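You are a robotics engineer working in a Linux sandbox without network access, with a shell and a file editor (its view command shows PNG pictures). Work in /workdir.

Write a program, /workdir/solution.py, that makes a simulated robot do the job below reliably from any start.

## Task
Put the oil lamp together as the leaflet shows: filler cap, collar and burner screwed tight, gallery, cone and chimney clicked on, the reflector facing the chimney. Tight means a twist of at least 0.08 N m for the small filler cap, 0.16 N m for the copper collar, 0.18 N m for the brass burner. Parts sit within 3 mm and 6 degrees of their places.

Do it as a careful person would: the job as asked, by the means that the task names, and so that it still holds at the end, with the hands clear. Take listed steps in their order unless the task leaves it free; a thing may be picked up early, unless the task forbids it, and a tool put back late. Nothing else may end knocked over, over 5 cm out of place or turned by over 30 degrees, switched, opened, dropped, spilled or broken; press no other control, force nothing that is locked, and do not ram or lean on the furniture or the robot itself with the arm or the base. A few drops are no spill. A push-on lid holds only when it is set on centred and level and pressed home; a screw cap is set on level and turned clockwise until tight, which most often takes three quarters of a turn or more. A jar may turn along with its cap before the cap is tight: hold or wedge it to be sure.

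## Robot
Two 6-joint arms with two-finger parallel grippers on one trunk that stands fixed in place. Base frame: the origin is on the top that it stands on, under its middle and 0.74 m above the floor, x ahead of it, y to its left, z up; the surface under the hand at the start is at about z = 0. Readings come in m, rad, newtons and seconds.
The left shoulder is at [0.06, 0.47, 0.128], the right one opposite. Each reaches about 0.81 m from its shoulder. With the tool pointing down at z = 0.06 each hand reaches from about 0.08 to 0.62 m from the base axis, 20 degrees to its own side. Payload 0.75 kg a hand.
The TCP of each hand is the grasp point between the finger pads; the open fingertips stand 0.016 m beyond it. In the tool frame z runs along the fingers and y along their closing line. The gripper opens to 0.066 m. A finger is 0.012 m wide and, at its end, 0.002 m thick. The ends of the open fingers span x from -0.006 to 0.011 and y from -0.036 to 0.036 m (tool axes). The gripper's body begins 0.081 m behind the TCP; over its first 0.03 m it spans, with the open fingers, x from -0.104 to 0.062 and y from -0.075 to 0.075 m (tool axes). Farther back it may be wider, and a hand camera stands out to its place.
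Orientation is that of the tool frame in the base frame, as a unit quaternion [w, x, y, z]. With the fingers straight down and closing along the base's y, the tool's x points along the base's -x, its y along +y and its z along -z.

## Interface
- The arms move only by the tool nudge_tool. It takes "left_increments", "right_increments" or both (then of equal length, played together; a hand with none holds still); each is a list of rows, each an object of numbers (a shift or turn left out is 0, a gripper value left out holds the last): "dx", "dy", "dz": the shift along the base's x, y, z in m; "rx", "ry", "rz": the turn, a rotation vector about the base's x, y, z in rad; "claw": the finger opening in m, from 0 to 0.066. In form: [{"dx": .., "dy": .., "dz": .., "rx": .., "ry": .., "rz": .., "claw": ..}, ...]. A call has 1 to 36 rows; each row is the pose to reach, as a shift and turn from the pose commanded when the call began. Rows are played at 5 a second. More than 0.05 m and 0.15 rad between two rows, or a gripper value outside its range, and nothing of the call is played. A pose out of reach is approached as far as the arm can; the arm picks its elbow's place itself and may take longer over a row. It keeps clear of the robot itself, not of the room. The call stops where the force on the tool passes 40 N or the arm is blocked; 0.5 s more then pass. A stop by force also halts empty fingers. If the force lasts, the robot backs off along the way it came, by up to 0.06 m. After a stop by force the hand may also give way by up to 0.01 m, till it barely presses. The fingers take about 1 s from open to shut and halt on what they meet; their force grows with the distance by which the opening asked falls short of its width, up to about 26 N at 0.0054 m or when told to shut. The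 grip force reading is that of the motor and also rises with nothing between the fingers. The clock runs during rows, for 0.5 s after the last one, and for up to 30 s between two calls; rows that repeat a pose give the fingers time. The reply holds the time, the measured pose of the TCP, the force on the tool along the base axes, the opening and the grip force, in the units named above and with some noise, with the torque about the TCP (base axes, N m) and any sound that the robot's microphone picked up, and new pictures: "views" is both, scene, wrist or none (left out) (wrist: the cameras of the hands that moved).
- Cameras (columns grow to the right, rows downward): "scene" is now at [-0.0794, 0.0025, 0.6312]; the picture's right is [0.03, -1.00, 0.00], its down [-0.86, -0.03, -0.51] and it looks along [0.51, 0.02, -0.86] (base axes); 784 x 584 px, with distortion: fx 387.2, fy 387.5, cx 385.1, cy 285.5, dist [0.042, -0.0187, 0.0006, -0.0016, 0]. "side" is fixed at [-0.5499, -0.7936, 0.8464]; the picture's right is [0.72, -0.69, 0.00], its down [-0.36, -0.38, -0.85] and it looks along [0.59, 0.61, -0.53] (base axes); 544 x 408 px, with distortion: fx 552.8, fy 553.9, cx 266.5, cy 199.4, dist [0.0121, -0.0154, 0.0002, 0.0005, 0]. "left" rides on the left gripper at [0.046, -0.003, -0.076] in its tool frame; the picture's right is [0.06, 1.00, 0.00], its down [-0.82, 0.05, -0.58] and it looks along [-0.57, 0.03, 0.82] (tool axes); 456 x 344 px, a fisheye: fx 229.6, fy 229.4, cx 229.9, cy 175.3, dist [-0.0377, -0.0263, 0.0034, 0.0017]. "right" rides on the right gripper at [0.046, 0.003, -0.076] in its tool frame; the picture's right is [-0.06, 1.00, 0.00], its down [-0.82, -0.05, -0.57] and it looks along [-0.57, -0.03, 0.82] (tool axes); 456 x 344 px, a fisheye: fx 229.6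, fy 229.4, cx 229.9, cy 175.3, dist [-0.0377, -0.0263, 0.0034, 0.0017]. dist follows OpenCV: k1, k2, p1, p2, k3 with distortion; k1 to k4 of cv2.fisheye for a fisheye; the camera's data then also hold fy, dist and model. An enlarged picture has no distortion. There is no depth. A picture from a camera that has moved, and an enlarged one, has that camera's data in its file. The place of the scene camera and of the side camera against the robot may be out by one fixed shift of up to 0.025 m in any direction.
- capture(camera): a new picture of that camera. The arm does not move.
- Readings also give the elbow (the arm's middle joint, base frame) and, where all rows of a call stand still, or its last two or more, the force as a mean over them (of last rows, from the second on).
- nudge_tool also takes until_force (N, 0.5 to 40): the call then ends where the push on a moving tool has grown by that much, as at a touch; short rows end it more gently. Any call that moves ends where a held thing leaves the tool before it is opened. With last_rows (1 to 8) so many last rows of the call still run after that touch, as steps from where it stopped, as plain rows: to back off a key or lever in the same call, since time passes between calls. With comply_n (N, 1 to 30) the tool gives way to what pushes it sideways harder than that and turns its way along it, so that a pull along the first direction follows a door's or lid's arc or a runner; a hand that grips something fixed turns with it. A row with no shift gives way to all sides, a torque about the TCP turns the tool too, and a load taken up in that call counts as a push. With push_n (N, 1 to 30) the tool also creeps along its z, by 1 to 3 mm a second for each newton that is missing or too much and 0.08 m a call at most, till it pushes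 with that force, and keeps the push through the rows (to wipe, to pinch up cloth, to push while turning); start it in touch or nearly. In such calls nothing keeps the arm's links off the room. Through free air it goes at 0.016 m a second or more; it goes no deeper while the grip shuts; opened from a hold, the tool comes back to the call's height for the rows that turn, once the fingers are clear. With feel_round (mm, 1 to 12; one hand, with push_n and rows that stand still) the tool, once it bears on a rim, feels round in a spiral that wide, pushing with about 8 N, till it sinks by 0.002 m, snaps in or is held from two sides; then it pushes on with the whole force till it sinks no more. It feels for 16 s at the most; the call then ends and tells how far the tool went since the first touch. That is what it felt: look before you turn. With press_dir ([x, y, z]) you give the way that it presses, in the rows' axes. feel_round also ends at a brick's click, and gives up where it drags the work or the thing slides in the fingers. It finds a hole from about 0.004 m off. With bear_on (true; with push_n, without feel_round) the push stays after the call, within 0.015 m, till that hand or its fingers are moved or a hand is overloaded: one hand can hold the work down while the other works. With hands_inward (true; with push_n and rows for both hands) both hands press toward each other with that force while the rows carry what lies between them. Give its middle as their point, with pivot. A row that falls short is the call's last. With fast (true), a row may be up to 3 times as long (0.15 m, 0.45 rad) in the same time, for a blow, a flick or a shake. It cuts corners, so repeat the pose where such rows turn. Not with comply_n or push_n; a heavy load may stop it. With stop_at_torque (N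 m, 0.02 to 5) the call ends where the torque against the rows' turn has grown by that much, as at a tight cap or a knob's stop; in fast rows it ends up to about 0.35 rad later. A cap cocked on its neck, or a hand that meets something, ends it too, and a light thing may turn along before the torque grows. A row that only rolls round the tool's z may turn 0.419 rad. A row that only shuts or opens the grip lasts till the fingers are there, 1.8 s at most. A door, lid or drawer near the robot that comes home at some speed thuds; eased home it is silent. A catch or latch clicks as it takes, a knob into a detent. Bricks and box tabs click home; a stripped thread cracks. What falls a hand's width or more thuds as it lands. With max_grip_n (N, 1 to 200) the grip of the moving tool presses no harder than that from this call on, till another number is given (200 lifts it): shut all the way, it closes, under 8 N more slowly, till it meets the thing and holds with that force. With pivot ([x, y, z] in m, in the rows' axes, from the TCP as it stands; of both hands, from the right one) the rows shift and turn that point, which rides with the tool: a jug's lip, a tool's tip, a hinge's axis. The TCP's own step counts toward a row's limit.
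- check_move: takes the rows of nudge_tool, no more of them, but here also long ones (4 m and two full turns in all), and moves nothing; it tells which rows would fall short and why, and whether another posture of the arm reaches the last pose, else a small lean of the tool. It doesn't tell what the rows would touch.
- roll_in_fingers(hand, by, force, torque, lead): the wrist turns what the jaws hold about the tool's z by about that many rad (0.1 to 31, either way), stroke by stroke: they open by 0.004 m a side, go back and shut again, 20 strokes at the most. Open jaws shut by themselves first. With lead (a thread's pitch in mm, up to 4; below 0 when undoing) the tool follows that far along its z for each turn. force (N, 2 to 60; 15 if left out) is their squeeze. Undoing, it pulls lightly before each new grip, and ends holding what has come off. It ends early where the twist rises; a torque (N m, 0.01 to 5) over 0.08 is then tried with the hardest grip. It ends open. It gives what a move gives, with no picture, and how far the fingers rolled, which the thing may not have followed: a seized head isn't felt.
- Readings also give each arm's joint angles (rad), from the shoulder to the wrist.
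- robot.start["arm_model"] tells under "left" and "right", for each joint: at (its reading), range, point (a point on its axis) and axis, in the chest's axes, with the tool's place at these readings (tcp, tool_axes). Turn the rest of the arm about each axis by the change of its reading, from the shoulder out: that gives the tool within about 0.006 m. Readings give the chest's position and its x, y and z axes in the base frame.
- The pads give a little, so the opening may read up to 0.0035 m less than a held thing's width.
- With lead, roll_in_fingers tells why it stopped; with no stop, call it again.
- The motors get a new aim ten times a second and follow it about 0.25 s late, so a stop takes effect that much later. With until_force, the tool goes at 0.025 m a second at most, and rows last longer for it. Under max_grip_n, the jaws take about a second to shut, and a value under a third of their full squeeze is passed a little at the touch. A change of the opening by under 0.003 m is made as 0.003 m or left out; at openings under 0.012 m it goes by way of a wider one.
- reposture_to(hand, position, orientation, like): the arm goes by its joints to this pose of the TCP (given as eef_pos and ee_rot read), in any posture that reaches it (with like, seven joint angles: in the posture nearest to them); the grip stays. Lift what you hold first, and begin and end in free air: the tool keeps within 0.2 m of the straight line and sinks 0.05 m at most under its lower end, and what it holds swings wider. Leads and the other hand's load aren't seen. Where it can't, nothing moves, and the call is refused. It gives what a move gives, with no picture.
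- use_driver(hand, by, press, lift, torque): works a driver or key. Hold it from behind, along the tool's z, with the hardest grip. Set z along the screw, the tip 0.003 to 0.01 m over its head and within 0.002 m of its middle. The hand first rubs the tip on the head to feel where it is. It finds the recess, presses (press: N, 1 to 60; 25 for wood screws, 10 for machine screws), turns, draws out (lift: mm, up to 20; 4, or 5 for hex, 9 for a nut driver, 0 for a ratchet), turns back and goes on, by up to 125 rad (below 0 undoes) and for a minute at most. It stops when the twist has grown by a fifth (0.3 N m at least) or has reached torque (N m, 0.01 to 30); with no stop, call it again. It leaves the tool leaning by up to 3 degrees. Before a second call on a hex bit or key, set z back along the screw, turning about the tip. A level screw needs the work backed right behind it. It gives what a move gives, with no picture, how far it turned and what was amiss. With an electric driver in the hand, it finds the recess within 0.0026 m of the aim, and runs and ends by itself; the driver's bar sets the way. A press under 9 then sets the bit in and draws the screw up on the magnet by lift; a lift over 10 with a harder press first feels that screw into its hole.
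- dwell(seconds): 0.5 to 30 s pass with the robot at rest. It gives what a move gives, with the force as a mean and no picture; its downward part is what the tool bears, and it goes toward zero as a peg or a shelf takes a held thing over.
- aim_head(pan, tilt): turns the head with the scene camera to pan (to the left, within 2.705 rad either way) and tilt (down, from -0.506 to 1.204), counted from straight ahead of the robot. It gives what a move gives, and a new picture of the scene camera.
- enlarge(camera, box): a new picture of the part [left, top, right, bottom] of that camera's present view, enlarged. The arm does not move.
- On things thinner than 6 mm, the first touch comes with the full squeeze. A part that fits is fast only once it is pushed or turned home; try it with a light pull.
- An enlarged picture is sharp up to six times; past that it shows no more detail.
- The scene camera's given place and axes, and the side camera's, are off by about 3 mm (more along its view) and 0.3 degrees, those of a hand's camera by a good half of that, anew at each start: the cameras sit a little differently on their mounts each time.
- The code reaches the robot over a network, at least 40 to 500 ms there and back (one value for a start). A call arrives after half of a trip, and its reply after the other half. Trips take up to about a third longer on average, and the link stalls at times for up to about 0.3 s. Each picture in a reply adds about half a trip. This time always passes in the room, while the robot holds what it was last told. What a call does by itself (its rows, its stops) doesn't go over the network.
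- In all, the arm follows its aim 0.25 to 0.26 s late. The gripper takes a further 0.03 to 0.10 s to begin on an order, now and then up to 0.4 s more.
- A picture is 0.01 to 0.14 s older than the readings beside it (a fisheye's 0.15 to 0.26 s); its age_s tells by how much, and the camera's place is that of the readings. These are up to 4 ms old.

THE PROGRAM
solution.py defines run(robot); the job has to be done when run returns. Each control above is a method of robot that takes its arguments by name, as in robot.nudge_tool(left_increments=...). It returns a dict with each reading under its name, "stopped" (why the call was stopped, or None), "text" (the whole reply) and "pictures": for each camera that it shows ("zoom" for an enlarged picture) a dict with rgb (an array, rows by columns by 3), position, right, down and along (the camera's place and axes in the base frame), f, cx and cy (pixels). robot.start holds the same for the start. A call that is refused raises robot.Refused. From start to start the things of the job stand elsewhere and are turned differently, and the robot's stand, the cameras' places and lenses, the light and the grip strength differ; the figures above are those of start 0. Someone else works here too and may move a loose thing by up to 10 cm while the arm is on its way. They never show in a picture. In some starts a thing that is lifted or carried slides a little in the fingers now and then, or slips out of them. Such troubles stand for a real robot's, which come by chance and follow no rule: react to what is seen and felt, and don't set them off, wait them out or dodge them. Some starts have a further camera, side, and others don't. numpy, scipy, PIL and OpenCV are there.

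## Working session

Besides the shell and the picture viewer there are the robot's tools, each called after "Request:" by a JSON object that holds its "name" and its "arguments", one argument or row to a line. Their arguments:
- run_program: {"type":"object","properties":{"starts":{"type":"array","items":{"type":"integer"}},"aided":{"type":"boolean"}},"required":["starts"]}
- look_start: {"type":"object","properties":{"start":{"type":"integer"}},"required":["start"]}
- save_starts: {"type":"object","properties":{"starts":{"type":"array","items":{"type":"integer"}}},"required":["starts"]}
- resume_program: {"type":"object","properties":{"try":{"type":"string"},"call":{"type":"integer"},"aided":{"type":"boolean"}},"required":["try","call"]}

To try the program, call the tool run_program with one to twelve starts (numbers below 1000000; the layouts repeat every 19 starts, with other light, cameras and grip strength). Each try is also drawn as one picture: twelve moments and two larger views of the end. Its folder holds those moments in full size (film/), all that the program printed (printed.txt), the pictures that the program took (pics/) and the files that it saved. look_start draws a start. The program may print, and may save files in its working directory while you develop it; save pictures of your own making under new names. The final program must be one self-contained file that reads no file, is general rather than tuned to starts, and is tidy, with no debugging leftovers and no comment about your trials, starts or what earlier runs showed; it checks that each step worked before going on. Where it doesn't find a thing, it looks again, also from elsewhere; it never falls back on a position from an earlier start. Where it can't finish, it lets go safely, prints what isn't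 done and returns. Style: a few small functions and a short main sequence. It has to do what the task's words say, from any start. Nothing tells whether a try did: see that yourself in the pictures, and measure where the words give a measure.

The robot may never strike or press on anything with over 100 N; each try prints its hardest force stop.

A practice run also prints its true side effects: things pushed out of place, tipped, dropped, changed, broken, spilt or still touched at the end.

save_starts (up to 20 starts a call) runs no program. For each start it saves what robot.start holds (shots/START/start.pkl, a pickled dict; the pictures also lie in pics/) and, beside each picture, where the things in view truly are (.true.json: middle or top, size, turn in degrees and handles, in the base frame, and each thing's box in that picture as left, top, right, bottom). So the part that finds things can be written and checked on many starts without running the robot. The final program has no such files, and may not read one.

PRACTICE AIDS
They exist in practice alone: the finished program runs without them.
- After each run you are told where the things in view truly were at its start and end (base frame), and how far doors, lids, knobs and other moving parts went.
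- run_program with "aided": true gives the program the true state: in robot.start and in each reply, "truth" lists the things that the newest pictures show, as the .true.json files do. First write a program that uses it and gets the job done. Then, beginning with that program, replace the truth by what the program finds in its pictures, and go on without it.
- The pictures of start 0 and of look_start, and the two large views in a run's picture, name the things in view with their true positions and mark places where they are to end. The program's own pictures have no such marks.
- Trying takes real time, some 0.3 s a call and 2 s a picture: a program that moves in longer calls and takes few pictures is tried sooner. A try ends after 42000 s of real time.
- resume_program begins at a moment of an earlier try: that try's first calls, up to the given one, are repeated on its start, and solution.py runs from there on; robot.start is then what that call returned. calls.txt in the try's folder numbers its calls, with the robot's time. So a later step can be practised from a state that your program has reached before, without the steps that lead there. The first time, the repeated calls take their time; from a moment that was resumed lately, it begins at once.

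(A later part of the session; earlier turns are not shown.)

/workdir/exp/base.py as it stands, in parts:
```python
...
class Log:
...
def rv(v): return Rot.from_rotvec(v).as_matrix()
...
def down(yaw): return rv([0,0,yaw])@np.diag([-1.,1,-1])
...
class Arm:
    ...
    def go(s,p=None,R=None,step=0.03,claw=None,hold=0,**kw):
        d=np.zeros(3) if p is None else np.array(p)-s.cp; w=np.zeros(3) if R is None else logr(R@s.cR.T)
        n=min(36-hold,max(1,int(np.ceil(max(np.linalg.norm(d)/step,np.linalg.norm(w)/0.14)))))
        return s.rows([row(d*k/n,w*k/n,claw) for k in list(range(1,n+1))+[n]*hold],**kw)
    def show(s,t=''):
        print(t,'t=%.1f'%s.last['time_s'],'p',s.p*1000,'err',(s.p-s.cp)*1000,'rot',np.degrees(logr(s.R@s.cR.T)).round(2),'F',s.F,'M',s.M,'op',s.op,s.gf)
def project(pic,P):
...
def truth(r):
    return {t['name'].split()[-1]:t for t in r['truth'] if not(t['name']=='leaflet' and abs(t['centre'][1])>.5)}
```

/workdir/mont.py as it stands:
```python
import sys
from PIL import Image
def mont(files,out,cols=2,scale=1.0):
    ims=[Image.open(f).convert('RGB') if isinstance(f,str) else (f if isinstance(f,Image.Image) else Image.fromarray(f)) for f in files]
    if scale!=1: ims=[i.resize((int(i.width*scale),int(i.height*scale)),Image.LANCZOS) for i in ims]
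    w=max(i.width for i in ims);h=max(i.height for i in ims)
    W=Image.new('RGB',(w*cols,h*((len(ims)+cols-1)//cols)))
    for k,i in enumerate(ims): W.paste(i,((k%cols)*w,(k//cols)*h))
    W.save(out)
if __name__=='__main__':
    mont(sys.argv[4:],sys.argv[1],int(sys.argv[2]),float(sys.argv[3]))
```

```bash
cd /workdir; head -72 runs/004_start1/printed.txt | cut -c1-150
```

```text
hold t=1.4 p [ 300.7 -470.   324.4] err [ 0.   0.  -0.1] rot [0. 0. 0.] F [-1.2 -0.4 -0.4] M [ 0.03 -0.01  0.  ] op 0.0661 0.1
time_s: 1.4
left_eef_pos: [0.3302, 0.3771, 0.3232]
left_ee_rot: [-0.005, 0.0, 1.0, 0.004]
left_force: [0.2, 1.5, 0.0]
left_mean force: [-0.06, 0.13, 0.12]
left_moment: [0.01, 0.07, -0.04]
left_opening: 0.0661
left_grip_force: 0.1
left_joint angles: [0.335, -0.19, 0.0, 1.459, -0.005, 1.885, 0.333]
left_elbow: [0.0619, 0.4689, 0.434]
right_eef_pos: [0.3007, -0.47, 0.3244]
right_ee_rot: [-0.006, -0.001, 1.0, -0.001]
right_force: [-1.2, -0.4, -0.4]
right_mean force: [-0.97, -0.03, -0.76]
right_moment: [0.03, -0.01, 0.0]
right_opening: 0.0661
right_grip_force: 0.1
right_joint angles: [0.002, -0.333, 0.0, 1.588, -0.002, 1.899, -0.002]
right_elbow: [0.018, -0.4701, 0.431]
right joints allow a turn about the tool's z of: [2.967, -2.967]
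chest position: [0.0001, 0.0001, 0.1281]
chest axes: [[1.0, 0.0, 0.0], [0.0, 1.0, 0.0], [0.0, 0.0, 1.0]]
head pan, tilt: [-0.007, 1.14]
go t=5.2 p [ 197.4 -105.5  157.6] err [-2.6 -5.5 -2.4] rot [-1.26  0.    0.  ] F [-1.5 -3.7 -0.3] M [-0.09  0.07 -0.01] op 0.0661 0.2
hold t=6.9 p [ 198.  -104.4  157.2] err [-2.  -4.4 -2.8] rot [-1.26  0.   -0.23] F [-1.1 -2.7 -1.7] M [-0.09  0.1   0.01] op 0.0661 0.1
ax0 1 t=8.0 p [ 198.2 -103.9  157.1] err [-3.3 -3.9 -2.9] rot [-1.26  0.   -0.23] F [-1.  -5.3 -0.6] M [-0.1   0.08  0.01] op 0.0661 0.1
ax0 1 t=9.3 p [ 198.8 -103.6  157.1] err [-4.2 -3.6 -2.9] rot [-1.26  0.   -0.11] F [-2.7 -4.6 -0.8] M [-0.1   0.08 -0.03] op 0.0661 0.1
ax0 1 t=10.4 p [ 200.7 -102.5  157.9] err [-3.8 -2.5 -2.1] rot [-1.15 -0.11 -0.11] F [-1.  -4.3 -1.8] M [0.03 0.03 0.03] op 0.0661 0.1
ax0 1 t=11.6 p [ 202.5 -102.9  156.8] err [-3.5 -2.9 -3.2] rot [-1.26  0.   -0.11] F [-1.3 -4.4 -0.9] M [-0.07  0.1  -0.03] op 0.0661 0.1
ax0 1 t=12.7 p [ 203.5 -102.5  157.4] err [-4.  -2.5 -2.6] rot [-1.15 -0.11 -0.11] F [-2.4 -3.5 -1.3] M [0.01 0.04 0.  ] op 0.0661 0.0
ax0 1 t=13.8 p [ 205.9 -102.8  157.6] err [-3.1 -2.8 -2.4] rot [-1.03 -0.11 -0.11] F [-0.9 -4.  -0.6] M [ 0.05  0.02 -0.01] op 0.0661 0.1
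ax0 1 t=15.0 p [ 207.  -102.5  157.1] err [-3.5 -2.5 -2.9] rot [-1.03 -0.11 -0.11] F [-2.4 -4.2 -1.1] M [0.03 0.02 0.01] op 0.0661 0.0
ax0 1 t=16.2 p [ 208.9 -102.3  157.1] err [-3.1 -2.3 -2.9] rot [-1.03 -0.11 -0.11] F [-1.1 -3.5 -0.1] M [ 0.01  0.01 -0.02] op 0.0661 0.0
ax0 -1 t=17.3 p [ 208.9 -102.2  157.1] err [-1.6 -2.2 -2.9] rot [-1.03 -0.11 -0.11] F [-0.7 -1.9 -0.7] M [ 0.02  0.03 -0.01] op 0.0661 0.0
ax0 -1 t=18.4 p [ 208.6 -102.   157.1] err [-0.4 -2.  -2.9] rot [-1.03 -0.11 -0.23] F [-1.4 -1.1  0.1] M [0.   0.06 0.02] op 0.0661 0.1
ax0 -1 t=19.6 p [ 207.4 -101.6  157.1] err [-0.1 -1.6 -2.9] rot [-1.03 -0.11 -0.23] F [-0.4 -1.7 -0.8] M [-0.02  0.05 -0.01] op 0.0661 0.1
ax0 -1 t=20.8 p [ 205.6 -100.8  157.1] err [-0.4 -0.8 -2.9] rot [-1.03 -0.11 -0.23] F [0.1 0.8 0.7] M [-0.05  0.08 -0.02] op 0.0661 0.0
ax0 -1 t=21.9 p [ 205.1 -100.4  156.9] err [ 0.6 -0.4 -3.1] rot [-1.03 -0.11 -0.23] F [-0.2  1.5  0.6] M [-0.06  0.07  0.02] op 0.0661 0.1
ax0 -1 t=23.1 p [ 203.8 -100.2  156.8] err [ 0.8 -0.2 -3.2] rot [-1.03 -0.11 -0.23] F [1.  1.8 1.3] M [-0.1   0.1   0.02] op 0.0661 0.1
ax0 -1 t=24.2 p [202.4 -99.8 157.1] err [ 0.9  0.2 -2.9] rot [-1.03 -0.11 -0.23] F [1.5 2.1 0.7] M [ 0.    0.04 -0.01] op 0.0661 0.0
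ax0 -1 t=25.3 p [ 200.9 -100.2  155.7] err [ 0.9 -0.2 -4.3] rot [-1.26  0.   -0.23] F [0.8 2.7 0.7] M [-0.07  0.07 -0.02] op 0.0661 0.1
ax1 1 t=26.5 p [200.2 -99.9 155.6] err [ 0.2 -1.4 -4.4] rot [-1.26  0.   -0.23] F [-0.2  0.9  0.2] M [-0.05  0.06  0.  ] op 0.0661 0.2
ax1 1 t=27.8 p [200.  -99.8 155.6] err [ 0.  -2.8 -4.4] rot [-1.26  0.   -0.23] F [ 0.  -2.1 -1.5] M [ 0.05  0.05 -0.02] op 0.0661 0.0
ax1 1 t=28.9 p [199.3 -99.5 155.8] err [-0.7 -4.  -4.2] rot [-1.26  0.   -0.11] F [-1.  -3.2 -1.3] M [0.04 0.01 0.02] op 0.0661 0.1
ax1 1 t=30.1 p [199.9 -98.3 157.5] err [-0.1 -4.3 -2.5] rot [-0.92 -0.11 -0.23] F [-2.1 -4.3 -1.2] M [ 0.11 -0.01 -0.01] op 0.0661 0.1
ax1 1 t=31.2 p [198.9 -96.  157. ] err [-1.1 -3.5 -3. ] rot [-0.92 -0.11 -0.11] F [-1.3 -4.1 -1.7] M [0.06 0.03 0.04] op 0.0661 0.0
ax1 1 t=32.4 p [198.5 -94.3 157.2] err [-1.5 -3.3 -2.8] rot [-0.92 -0.23 -0.11] F [-1.3 -3.7 -1.1] M [ 0.14 -0.02  0.01] op 0.0661 0.0
ax1 1 t=33.5 p [199.2 -92.5 157.9] err [-0.8 -3.  -2.1] rot [-0.92 -0.23 -0.23] F [-1.1 -3.8 -1.5] M [0.15 0.   0.01] op 0.0661 0.0
ax1 1 t=34.7 p [198.9 -91.6 157.6] err [-1.1 -3.6 -2.4] rot [-0.92 -0.23 -0.23] F [-1.2 -3.9 -1.2] M [0.16 0.   0.  ] op 0.0661 0.0
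ax1 -1 t=35.9 p [198.9 -91.6 157.6] err [-1.1 -2.1 -2.4] rot [-0.92 -0.23 -0.23] F [-1.8 -2.1  0.1] M [0.08 0.04 0.  ] op 0.0661 0.1
ax1 -1 t=37.1 p [198.9 -91.6 157.6] err [-1.1 -0.6 -2.4] rot [-0.92 -0.23 -0.23] F [-0.1 -0.1 -1.4] M [ 0.    0.04 -0.03] op 0.0661 0.1
ax1 -1 t=38.2 p [198.7 -92.2 156.8] err [-1.3  0.3 -3.2] rot [-1.03 -0.11 -0.23] F [0.7 3.3 1. ] M [-0.04  0.06 -0.04] op 0.0661 0.1
ax1 -1 t=39.3 p [198.1 -93.9 154.1] err [-1.9  0.1 -5.9] rot [-1.38  0.   -0.11] F [1.5 3.8 1.2] M [-0.11  0.05 -0.02] op 0.0661 0.1
ax1 -1 t=40.5 p [197.7 -94.7 153.2] err [-2.3  0.8 -6.8] rot [-1.6   0.11  0.  ] F [1.8 3.6 1.2] M [-0.1   0.09 -0.05] op 0.0661 0.2
ax1 -1 t=41.7 p [197.5 -96.4 152.2] err [-2.5  0.6 -7.8] rot [-1.72  0.23  0.  ] F [2.1 4.2 1.8] M [-0.11  0.1  -0.03] op 0.0661 0.0
ax1 -1 t=42.9 p [197.5 -98.3 152.7] err [-2.5  0.2 -7.3] rot [-1.72  0.11  0.  ] F [1.4 5.2 0.5] M [-0.1   0.06  0.  ] op 0.0661 0.0
ax1 -1 t=44.2 p [197.4 -98.9 153. ] err [-2.6  1.1 -7. ] rot [-1.72  0.11  0.  ] F [1.8 6.1 1.3] M [-0.09  0.08 -0.01] op 0.0661 0.0
ax2 1 t=45.4 p [197.2 -99.2 152.3] err [-2.8  0.8 -9.2] rot [-1.72  0.11  0.  ] F [ 1.3  2.4 -1.1] M [ 0.04  0.02 -0.01] op 0.0661 0.0
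ax2 1 t=46.6 p [ 197.9 -100.2  152.5] err [ -2.1  -0.2 -10.5] rot [-1.83  0.23  0.  ] F [-0.4  2.  -1.9] M [ 0.15  0.   -0.02] op 0.0661 0.0
ax2 1 t=47.8 p [ 197.6 -100.7  154. ] err [ -2.4  -0.7 -10.5] rot [-1.72  0.23  0.  ] F [ 0.4  2.5 -1.9] M [ 0.14  0.   -0.03] op 0.0661 0.1
ax2 1 t=49.0 p [ 197.7 -101.6  154.5] err [ -2.3  -1.6 -11.5] rot [-1.95  0.23  0.  ] F [-0.5  0.9 -2.1] M [ 0.09  0.   -0.01] op 0.0661 0.1
ax2 1 t=50.1 p [ 197.8 -101.5  155.2] err [ -2.2  -1.5 -12.3] rot [-1.95  0.11  0.  ] F [-0.2 -0.6 -1.8] M [ 0.15 -0.03  0.01] op 0.0661 0.1
ax2 1 t=51.2 p [ 198.  -101.3  157.2] err [ -2.   -1.3 -11.8] rot [-1.95  0.11  0.  ] F [ 0.4  0.6 -2.5] M [0.11 0.01 0.01] op 0.0661 0.0
ax2 1 t=52.4 p [ 197.8 -101.3  158.4] err [ -2.2  -1.3 -12.1] rot [-1.95  0.23  0.  ] F [-0.9  1.4 -2.3] M [ 0.12 -0.02  0.01] op 0.0661 0.0
ax2 1 t=53.5 p [ 198.2 -101.3  160.2] err [ -1.8  -1.3 -11.8] rot [-1.95  0.11  0.  ] F [ 0.1 -0.1 -3.5] M [ 0.16  0.   -0.01] op 0.0661 0.0
ax2 -1 t=54.7 p [ 198.2 -101.3  160.3] err [ -1.8  -1.3 -10.2] rot [-1.95  0.11  0.  ] F [ 0.   2.2 -0.2] M [-0.05  0.06  0.02] op 0.0661 0.1
ax2 -1 t=55.8 p [ 198.3 -100.9  160.3] err [-1.7 -0.9 -8.7] rot [-1.95  0.11  0.  ] F [0.2 2.7 0. ] M [-0.12  0.09  0.01] op 0.0661 0.2
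ax2 -1 t=56.9 p [198.6 -99.9 160.1] err [-1.4  0.1 -7.4] rot [-1.49  0.    0.  ] F [1.1 4.8 0.5] M [-0.12  0.07  0.05] op 0.0661 0.1
ax2 -1 t=58.2 p [198.8 -99.9 159.6] err [-1.2  0.1 -6.4] rot [-1.49  0.    0.  ] F [1.8 3.7 0.8] M [-0.08  0.11 -0.04] op 0.0661 0.1
ax2 -1 t=59.3 p [198.7 -99.6 158.7] err [-1.3  0.4 -5.8] rot [-1.38 -0.11  0.  ] F [1.3 3.1 1.3] M [-0.06  0.1   0.03] op 0.0661 0.0
ax2 -1 t=60.4 p [198.6 -99.6 157.8] err [-1.4  0.4 -5.2] rot [-1.38 -0.11  0.  ] F [1.  4.1 1. ] M [-0.16  0.08 -0.02] op 0.0661 0.1
```

```bash
cd /workdir; cat >> exp/base.py <<'E'
def zoom(robot,cam,pic,P,half):
    c=project(pic,P)[0]; h,w=(584,784) if cam=='scene' else (344,456)
    half=min(half,w/2); hy=half*h/w
    x=np.clip(c[0],half,w-half); y=np.clip(c[1],hy,h-hy)
    return robot.enlarge(camera=cam,box=[int(round(v)) for v in (x-half,y-hy,x+half,y+hy)])['pictures']['zoom']
CAMP=np.array([0.046,0,-0.076]); 
def lookpose(target,az,el,dist):
    """tool pose whose camera sits at azimuth az, elevation el from the target, seeing it 15 deg off the tool's z"""
    u=np.array([np.cos(az)*np.cos(el),np.sin(az)*np.cos(el),np.sin(el)])
    c=np.array(target)+dist*u
    y=np.array([-np.sin(az),np.cos(az),0.]); 
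    return c,u,y
E
cat > exp/e2.py <<'E'
def run(robot):
    robot=Log(robot); T=truth(robot.start)
    A=Arm(robot,'right'); L=Arm(robot,'left')
    sc=robot.start['pictures']['scene']
    for n in ['fount','cap','collar','burner','gallery','cone','chimney','wick','reflector','holder']:
        zoom(robot,'scene',sc,T[n]['centre'],62); print(robot.n,'scene',n)
    def see(A,n,yaw,z,half,off=0.02,tilt=0):
        R=down(yaw)@rv([0,tilt,0]); c=np.array(T[n]['centre'])
        p=c-R[:,0]*off-R[:,2]*z
        A.go([A.cp[0],A.cp[1],max(A.cp[2],0.13 if A.side=='right' else 0.24)])
        A.go([p[0],p[1],A.cp[2]],R); r=A.go(p,R,hold=2,views='wrist'); A.show(n)
        print(robot.n,n)
        zoom(robot,A.side,r['pictures'][A.side],c,half)
    see(A,'cone',0.3,0.06,60)
    see(A,'cone',0.3,0.07,60,tilt=-0.9)
    see(A,'chimney',0.3,0.11,150)
    see(A,'gallery',0.6,0.07,80)
    see(A,'gallery',0.6,0.09,80,tilt=-0.8)
    for yaw in (0,1.4,2.8): see(A,'fount',yaw,0.1,140)
    see(A,'fount',1.4,0.14,140,tilt=-0.9)
    A.go([A.cp[0],A.cp[1],0.25]); A.go([0.25,-0.3,0.25],down(0.5))
    see(L,'burner',-1.2,0.1,60)
    see(L,'fount',-1.2,0.1,140)
    see(L,'fount',-2.6,0.1,140)
    see(L,'collar',-2.0,0.1,60)
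    see(L,'cap',-2.0,0.1,60)
E
cat exp/base.py exp/e2.py > solution.py
```

```text
(no output)
```

Request:
{"name": "run_program", "arguments": {
  "starts": [1],
  "aided": true
}}

```text
start 1: the program ran to its end; ended at 108 s after 68 calls; force stops 0; side effects: none; picture: runs/005_start1/film.png
truly, at the start (base frame, m): lamp fount middle [0.161, 0.088, 0.033], turned -124.0 degrees; lamp wick middle [0.299, 0.33, 0.056], turned -80.0 degrees; tin reflector middle [0.305, 0.256, 0.097], turned -80.0 degrees; small filler cap middle [0.184, 0.238, 0.01], turned 98.0 degrees; copper collar middle [0.231, 0.407, 0.013], turned 95.0 degrees; brass burner middle [0.301, 0.112, 0.017], turned -95.0 degrees; pronged gallery middle [0.312, 0.014, 0.007], turned -3.0 degrees; flame cone middle [0.121, -0.197, 0.016], turned -158.0 degrees; glass chimney middle [0.259, -0.123, 0.034], turned -170.0 degrees; wick holder middle [0.307, 0.285, 0.023], turned -80.0 degrees; leaflet middle [0.492, 0.126, 0.133], turned -94.0 degrees; leaflet middle [0.43, -0.731, 0.133], turned 0.0 degrees
truly, at the end (base frame, m): lamp fount middle [0.161, 0.088, 0.033], turned -124.0 degrees; lamp wick middle [0.299, 0.33, 0.056], turned -80.0 degrees; tin reflector middle [0.305, 0.256, 0.097], turned -80.0 degrees; small filler cap middle [0.184, 0.238, 0.01], turned 98.0 degrees; copper collar middle [0.231, 0.407, 0.013], turned 95.0 degrees; brass burner middle [0.301, 0.112, 0.017], turned -95.0 degrees; pronged gallery middle [0.312, 0.014, 0.007], turned -3.0 degrees; flame cone middle [0.121, -0.197, 0.016], turned -158.0 degrees; glass chimney middle [0.259, -0.123, 0.034], turned -170.0 degrees; wick holder middle [0.307, 0.285, 0.023],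 turned -80.0 degrees; leaflet middle [0.492, 0.126, 0.133], turned -94.0 degrees
1 scene fount
2 scene cap
3 scene collar
4 scene burner
5 scene gallery
6 scene cone
7 scene chimney
8 scene wick
9 scene reflector
10 scene holder
cone t=13.7 p [ 139.6 -192.5   78.9] err [-0.5067 -1.4104  2.9   ] rot [-0.18 -0.37  0.06] F [0.2 1.5 1. ] M [-0.12  0.09 -0.01] op 0.0661 0.1
13 cone
cone t=19.9 p [  79.7 -210.3   79.6] err [-0.7931 -0.7697  4.4208] rot [-0.11 -0.49 -0.67] F [-1.4  0.3  1.9] M [-0.05 -0.1  -0.1 ] op 0.0661 0.0
17 cone
chimney t=26.3 p [ 275.9 -119.7  139.1] err [-2.2067 -2.6104 -4.9   ] rot [-0.79 -0.12  0.19] F [-0.4 -3.5 -1.8] M [ 0.11 -0.1  -0.01] op 0.0661 0.0
21 chimney
gallery t=32.6 p [327.5  22.2  57.3] err [ -1.0067  -3.0928 -19.7   ] rot [-1.98  0.59 -0.3 ] F [5.8 9.4 0. ] M [-0.12 -0.02 -0.02] op 0.0661 0.2
25 gallery
gallery t=38.7 p [269.8 -15.5  85.7] err [-0.415  -0.9133  1.6493] rot [-0.02 -0.49 -0.23] F [0.1 0.6 2.2] M [-0.05 -0.04 -0.11] op 0.0661 0.0
29 gallery
fount t=45.2 p [178.2  86.4 125.9] err [-2.8 -1.6 -7.1] rot [-1.26 -0.57  0.34] F [-0.6 -2.3 -0.5] M [ 0.12 -0.11 -0.02] op 0.0661 0.0
33 fount
fount t=50.2 p [178.1  86.7 127.5] err [ 13.7007 -21.009   -5.5   ] rot [ -0.45  -1.19 -76.31] F [ 0.2 -0.8  0.8] M [ 0.09 -0.02 -0.02] op 0.0661 0.1
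37 fount
fount t=56.7 p [158.7  73.3 114.1] err [ 16.5444 -21.3998 -18.9   ] rot [ -1.94  -1.05 -76.58] F [ 2.4 11.2  1.4] M [-0.13 -0.02 -0.02] op 0.0661 0.1
41 fount
fount t=63.7 p [159.7 -28.9 127.3] err [ 15.2265 -21.0812  -8.3919] rot [  9.45  57.97 -48.51] F [ 0.2  3.1 -1.8] M [ 0.1  -0.03 -0.07] op 0.0661 0.1
45 fount
burner t=76.2 p [306.2  93.7 117.5] err [-2.0472  0.3408  0.5   ] rot [-0.31  0.35  0.1 ] F [ 1.1 -0.6  1.9] M [0.07 0.08 0.03] op 0.0661 0.0
51 burner
fount t=83.2 p [166.6  71.4 134.5] err [-1.6472  2.0408  1.5   ] rot [-0.28  0.19  0.1 ] F [ 1.3 -1.1  1.2] M [ 0.12  0.07 -0.03] op 0.0661 0.0
55 fount
fount t=90.9 p [144.1  78.3 134.1] err [0.2378 0.61   1.1   ] rot [0.48 0.85 0.4 ] F [ 0.8 -0.7  2.3] M [0.13 0.1  0.  ] op 0.0661 0.0
59 fount
collar t=99.0 p [221.1 389.1 116.6] err [-1.5771  0.2859  3.6   ] rot [-0.4   0.83  0.19] F [-0.3  0.3  1.7] M [0.02 0.11 0.02] op 0.0661 0.2
63 collar
cap t=106.6 p [175.6 221.4 113. ] err [-0.0771  1.5859  3.    ] rot [-0.12  0.61  0.  ] F [-0.3  0.   2.3] M [0.12 0.03 0.  ] op 0.0661 0.0
67 cap
```

```bash
cd /workdir; cat > dev.py <<'E'
import pickle, json, glob, os, numpy as np, cv2
from PIL import Image
from mont import mont
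np.set_printoptions(precision=4,suppress=True,linewidth=200)
def rundir(n):
    return sorted(glob.glob(f'/workdir/runs/{n:03d}_*'))[0] if isinstance(n,int) else n
def load(n):
    out=[]
    with open(rundir(n)+'/log.pkl','rb') as f:
        while True:
            try: out.append(pickle.load(f))
            except EOFError: break
    return out
def pic(n,call,cam=None):
    fs=sorted(glob.glob(rundir(n)+f'/pics/{call:03d}_{cam or "*"}.png'))
    f=fs[0]; d=json.load(open(f[:-4]+'.json'))
    for k in ('position','right','down','along','dist'):
        if k in d: d[k]=np.array(d[k])
    d['rgb']=np.array(Image.open(f).convert('RGB')); return d
E
ls runs/005_start1/pics | grep png | tr '\n' ' '; python3 -c "
from dev import *
L=load(5)
for n,name,kw,r in L:
    if n in (35,36,37,44): print(n,name,[ (k,v) for k,v in r.items() if k not in ('text','truth','pictures') and not k.startswith('left')])
for n,name,kw,r in L:
    if n in (13,14): print(r['pictures'])
"
```

```text
000_left.png 000_right.png 000_scene.png 000_side.png 001_zoom.png 002_zoom.png 003_zoom.png 004_zoom.png 005_zoom.png 006_zoom.png 007_zoom.png 008_zoom.png 009_zoom.png 011_zoom.png 015_right.png 016_zoom.png 020_right.png 021_zoom.png 025_right.png 026_zoom.png 030_right.png 031_zoom.png 035_right.png 036_zoom.png 040_right.png 041_zoom.png 045_right.png 046_zoom.png 050_right.png 051_zoom.png 055_right.png 057_zoom.png 063_left.png 065_zoom.png 068_left.png 070_zoom.png 074_left.png 075_zoom.png 079_left.png 080_zoom.png 084_left.png 085_zoom.png 35 nudge_tool [('stopped', None), ('time_s', 47.4), ('right_eef_pos', [0.1782, 0.0864, 0.1259]), ('right_ee_rot', [0.005, -0.003, 1.0, -0.011]), ('right_force', [-0.5, -1.6, -0.3]), ('right_mean force', [-0.64, -1.97, -0.05]), ('right_moment', [0.13, -0.07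, 0.0]), ('right_opening', 0.0661), ('right_grip_force', 0.0), ('right_joint angles', [1.367, 1.019, 0.0, 0.243, -0.016, 1.899, 1.356]), ('right_elbow', [0.118, -0.189, 0.2341]), ("right joints allow a turn about the tool's z of", [0.0, 0.0]), ('chest position', [0.0001, 0.0001, 0.1281]), ('chest axes', [[1.0, 0.0, 0.0], [0.0, 1.0, 0.0], [0.0, 0.0, 1.0]]), ('head pan, tilt', [-0.007, 1.14])]
36 nudge_tool [('stopped', None), ('time_s', 48.6), ('right_eef_pos', [0.1781, 0.0867, 0.1275]), ('right_ee_rot', [0.005, -0.034, 0.999, -0.009]), ('right_force', [-0.1, -0.6, 0.5]), ('right_moment', [0.1, -0.05, 0.0]), ('right_opening', 0.0661), ('right_grip_force', 0.0), ('right_joint angles', [1.367, 1.026, 0.0, 0.225, -0.014, 1.906, 1.293]), ('right_elbow', [0.118, -0.1891, 0.233]), ('right hand out of reach, approached as far as the arm can', 'row 1 (row 1: the arm is stretched; short by 0.003 m and 0.07 rad)'), ("right joints allow a turn about the tool's z of", [1.745, -4.189]), ('chest position', [0.0001, 0.0001, 0.1281]), ('chest axes', [[1.0, 0.0, 0.0], [0.0, 1.0, 0.0], [0.0, 0.0, 1.0]]), ('head pan, tilt', [-0.007, 1.14])]
37 nudge_tool [('stopped', None), ('time_s', 50.2), ('right_eef_pos', [0.1781, 0.0867, 0.1275]), ('right_ee_rot', [0.005, -0.034, 0.999, -0.009]), ('right_force', [0.2, -0.8, 0.8]), ('right_mean force', [-0.38, -0.98, 0.34]), ('right_moment', [0.09, -0.02, -0.02]), ('right_opening', 0.0661), ('right_grip_force', 0.1), ('right_joint angles', [1.367, 1.026, 0.0, 0.225, -0.014, 1.906, 1.293]), ('right_elbow', [0.118, -0.1891, 0.233]), ("right joints allow a turn about the tool's z of", [1.745, -4.189]), ('chest position', [0.0001, 0.0001, 0.1281]), ('chest axes', [[1.0, 0.0, 0.0], [0.0, 1.0, 0.0], [0.0, 0.0, 1.0]]), ('head pan, tilt', [-0.007, 1.14])]
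44 nudge_tool [('stopped', None), ('time_s', 62.1), ('right_eef_pos', [0.1597, -0.0284, 0.1247]), ('right_ee_rot', [0.092, -0.031, 0.906, 0.413]), ('right_force', [0.8, 3.9, -0.1]), ('right_moment', [-0.06, 0.06, 0.07]), ('right_opening', 0.0661), ('right_grip_force', 0.1), ('right_joint angles', [1.33, -0.01, 0.0, 2.206, 0.527, 0.084, 0.756]), ('right_elbow', [0.073, -0.415, 0.4289]), ("right joints allow a turn about the tool's z of", [2.443, -4.014]), ('chest position', [0.0001, 0.0001, 0.1281]), ('chest axes', [[1.0, 0.0, 0.0], [0.0, 1.0, 0.0], [0.0, 0.0, 1.0]]), ('head pan, tilt', [-0.007, 1.14])]
{'right': {'position': array([ 0.0934, -0.2025,  0.1571]), 'right': array([-0.239 ,  0.971 , -0.0059]), 'down': array([0.7899, 0.1979, 0.5804]), 'along': array([ 0.5647,  0.134 , -0.8144]), 'f': 229.6, 'cx': 229.9, 'cy': 175.3, 'fy': 229.4, 'dist': array([-0.0377, -0.0263,  0.0034,  0.0017]), 'model': 'fisheye', 'age_s': 0.233}}
{'zoom': {'position': array([ 0.0934, -0.2025,  0.1571]), 'right': array([-0.2389,  0.971 , -0.0059]), 'down': array([0.7899, 0.1979, 0.5804]), 'along': array([ 0.5647,  0.134 , -0.8144]), 'f': 714.9, 'cx': 231.5, 'cy': 578.2, 'age_s': 0.222}}
```

```bash
cd /workdir; P=runs/005_start1/pics; python3 mont.py v/a.png 4 0.9 $P/0{15,16,20,21,25,26,30,31,35,36,40,41,55,57,63,65,68,70,74,75,79,80,84,85}*.png
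```

```text
(no output)
```

View /workdir/v/a.png

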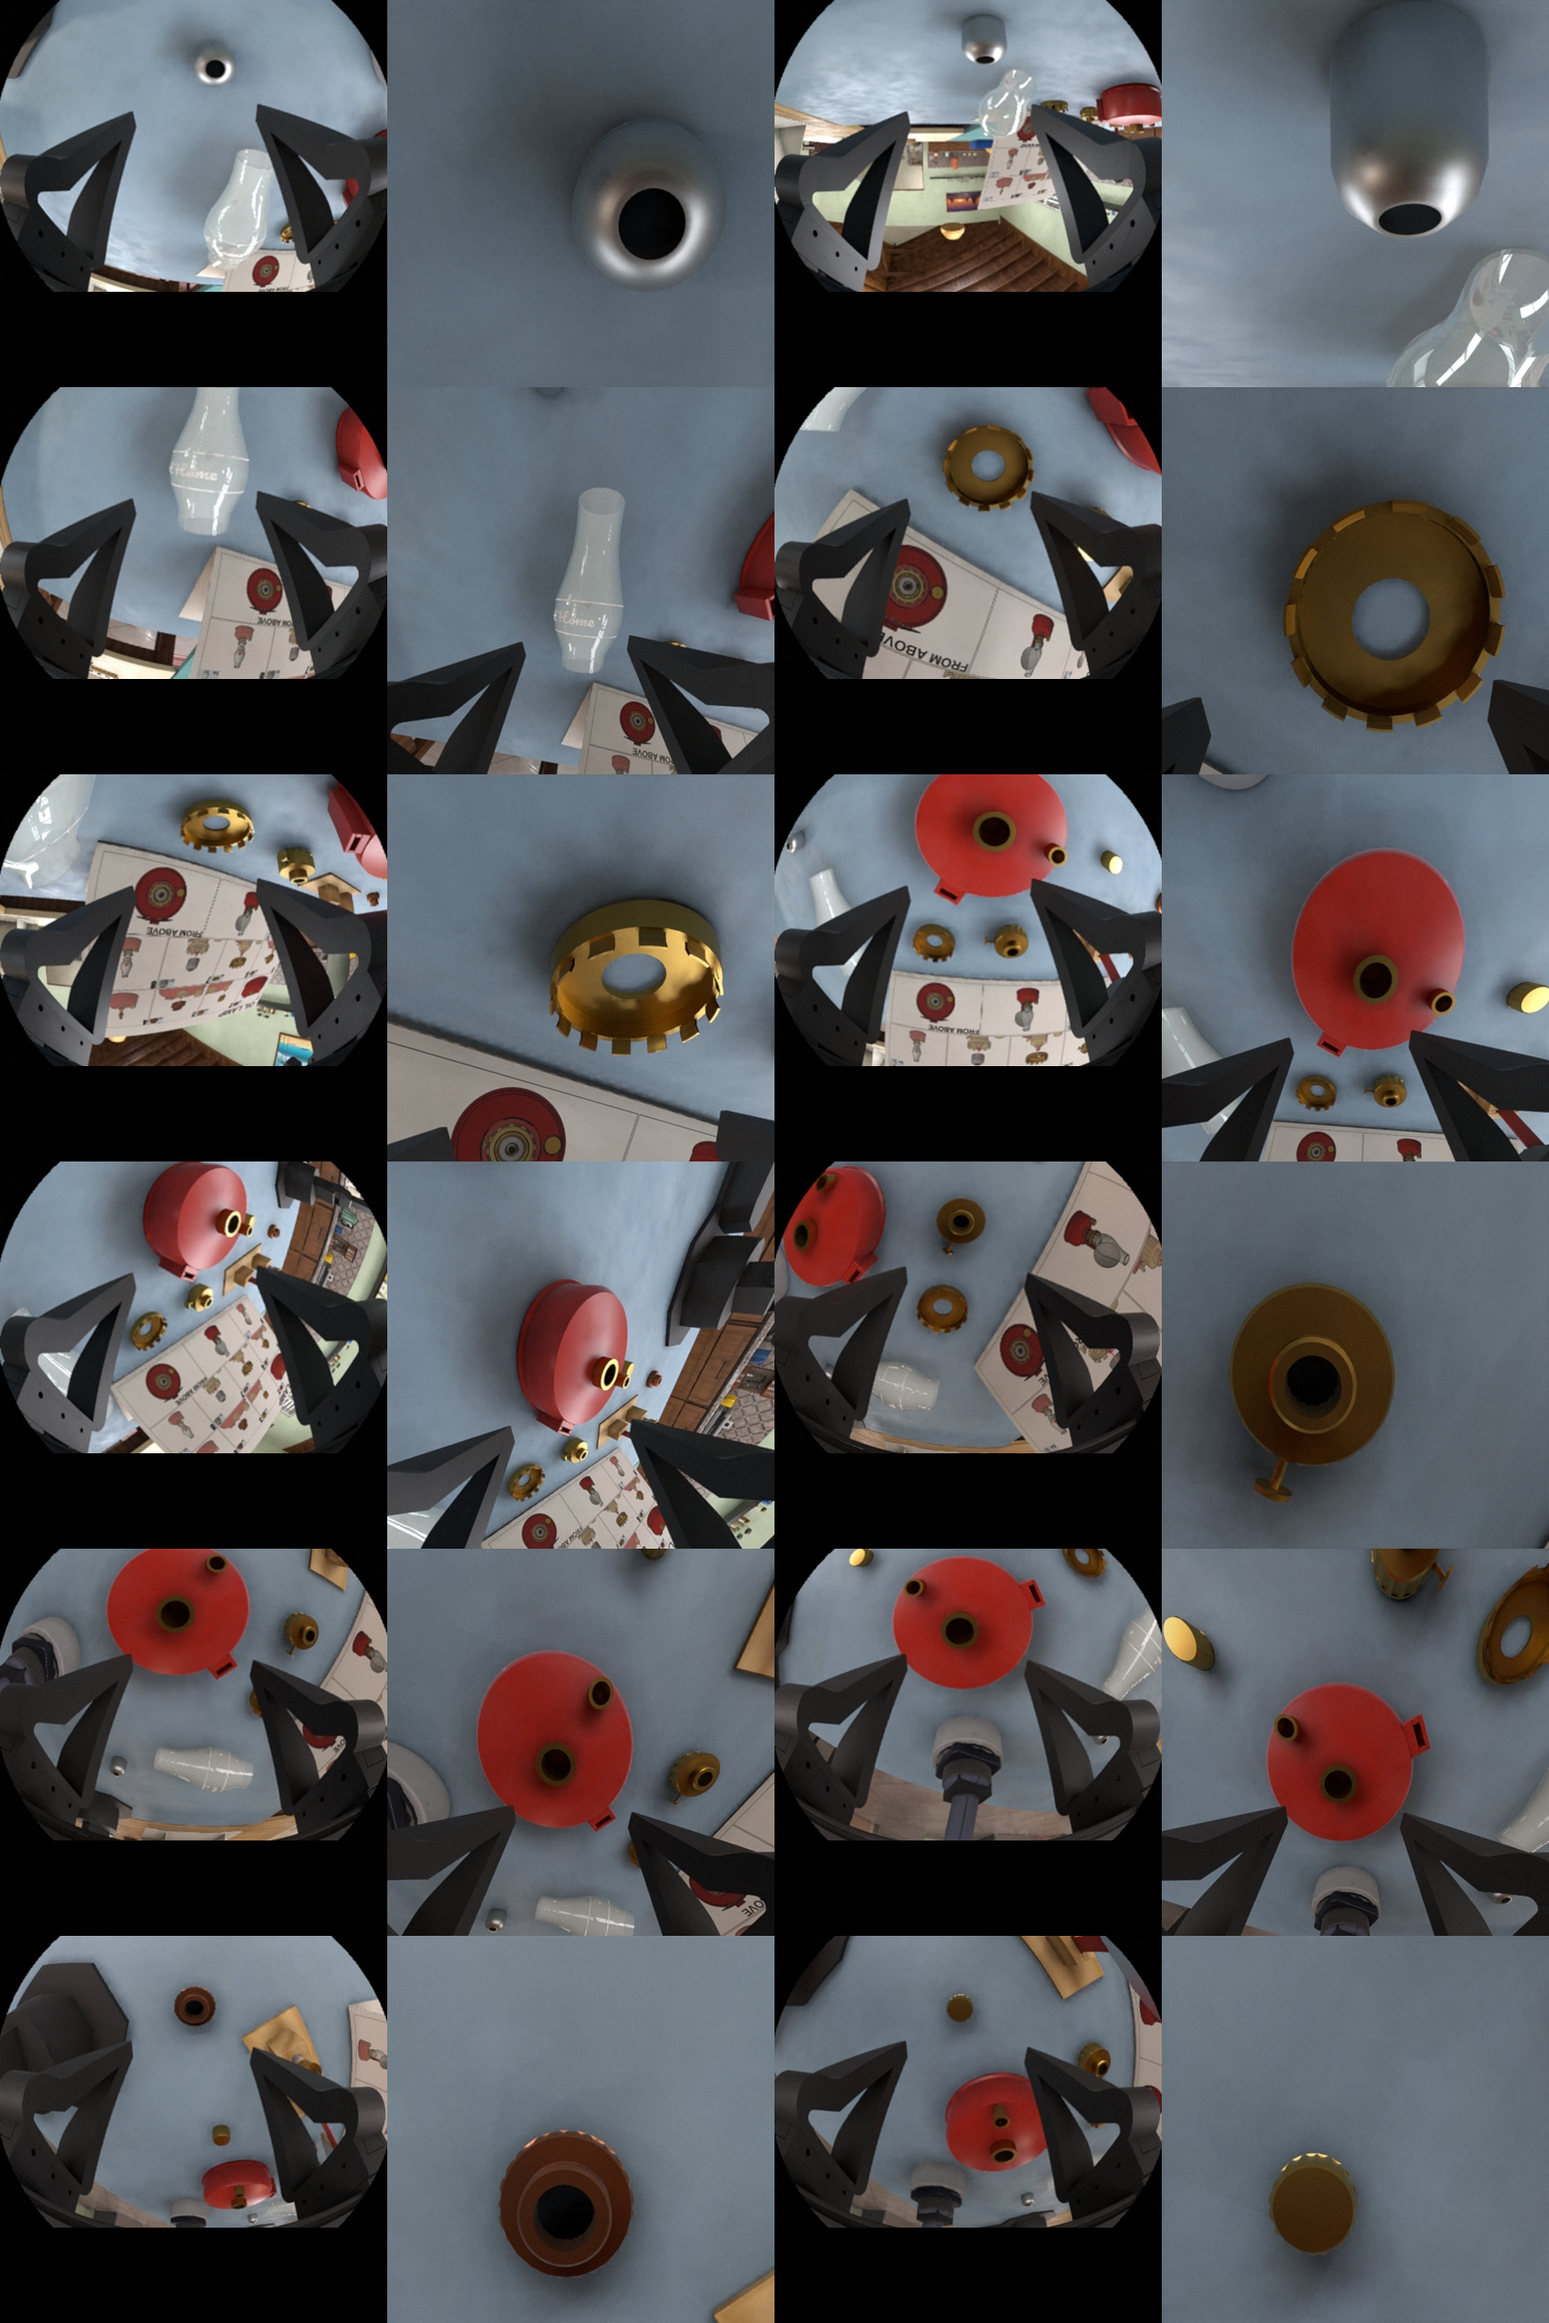

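```bash
cd /workdir; python3 -c "
from dev import *
a=pic(5,1)['rgb'][60:540,150:630]; b=cv2.resize(pic(5,57)['rgb'][130:350,110:330],None,fx=2.18,fy=2.18,interpolation=cv2.INTER_CUBIC)
c=pic(5,8)['rgb'][60:540,150:630]; d=pic(5,11)['rgb'][60:540,150:630]
mont([a,b,c,d],'v/a.png',2,1.5)
for k in (1,57,8,16): print({a:b for a,b in pic(5,k).items() if a!='rgb'},pic(5,k)['rgb'].shape)
"
```

```text
{'position': array([-0.0893, -0.0006,  0.6229]), 'right': array([-0.0072, -1.    ,  0.    ]), 'down': array([-0.9087,  0.0066, -0.4174]), 'along': array([ 0.4174, -0.003 , -0.9087]), 'f': 2000.2, 'cx': 670.0, 'cy': 232.1, 'age_s': 0.043} (585, 784, 3)
{'position': array([ 0.102 , -0.0845,  0.1707]), 'right': array([-0.0706,  0.6517,  0.7552]), 'down': array([ 0.7234, -0.4878,  0.4886]), 'along': array([ 0.6868,  0.5808, -0.4369]), 'f': 211.0, 'cx': 216.2, 'cy': 354.0, 'age_s': 0.221} (456, 456, 3)
{'position': array([-0.0893, -0.0006,  0.6229]), 'right': array([-0.0072, -1.    ,  0.    ]), 'down': array([-0.9087,  0.0066, -0.4174]), 'along': array([ 0.4174, -0.003 , -0.9087]), 'f': 2017.4, 'cx': 1383.5, 'cy': 632.4, 'age_s': 0.049} (585, 784, 3)
{'position': array([ 0.0934, -0.2025,  0.1571]), 'right': array([-0.2389,  0.971 , -0.0059]), 'down': array([0.7899, 0.1979, 0.5804]), 'along': array([ 0.5647,  0.134 , -0.8144]), 'f': 714.9, 'cx': 231.5, 'cy': 578.2, 'age_s': 0.222} (456, 456, 3)
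```

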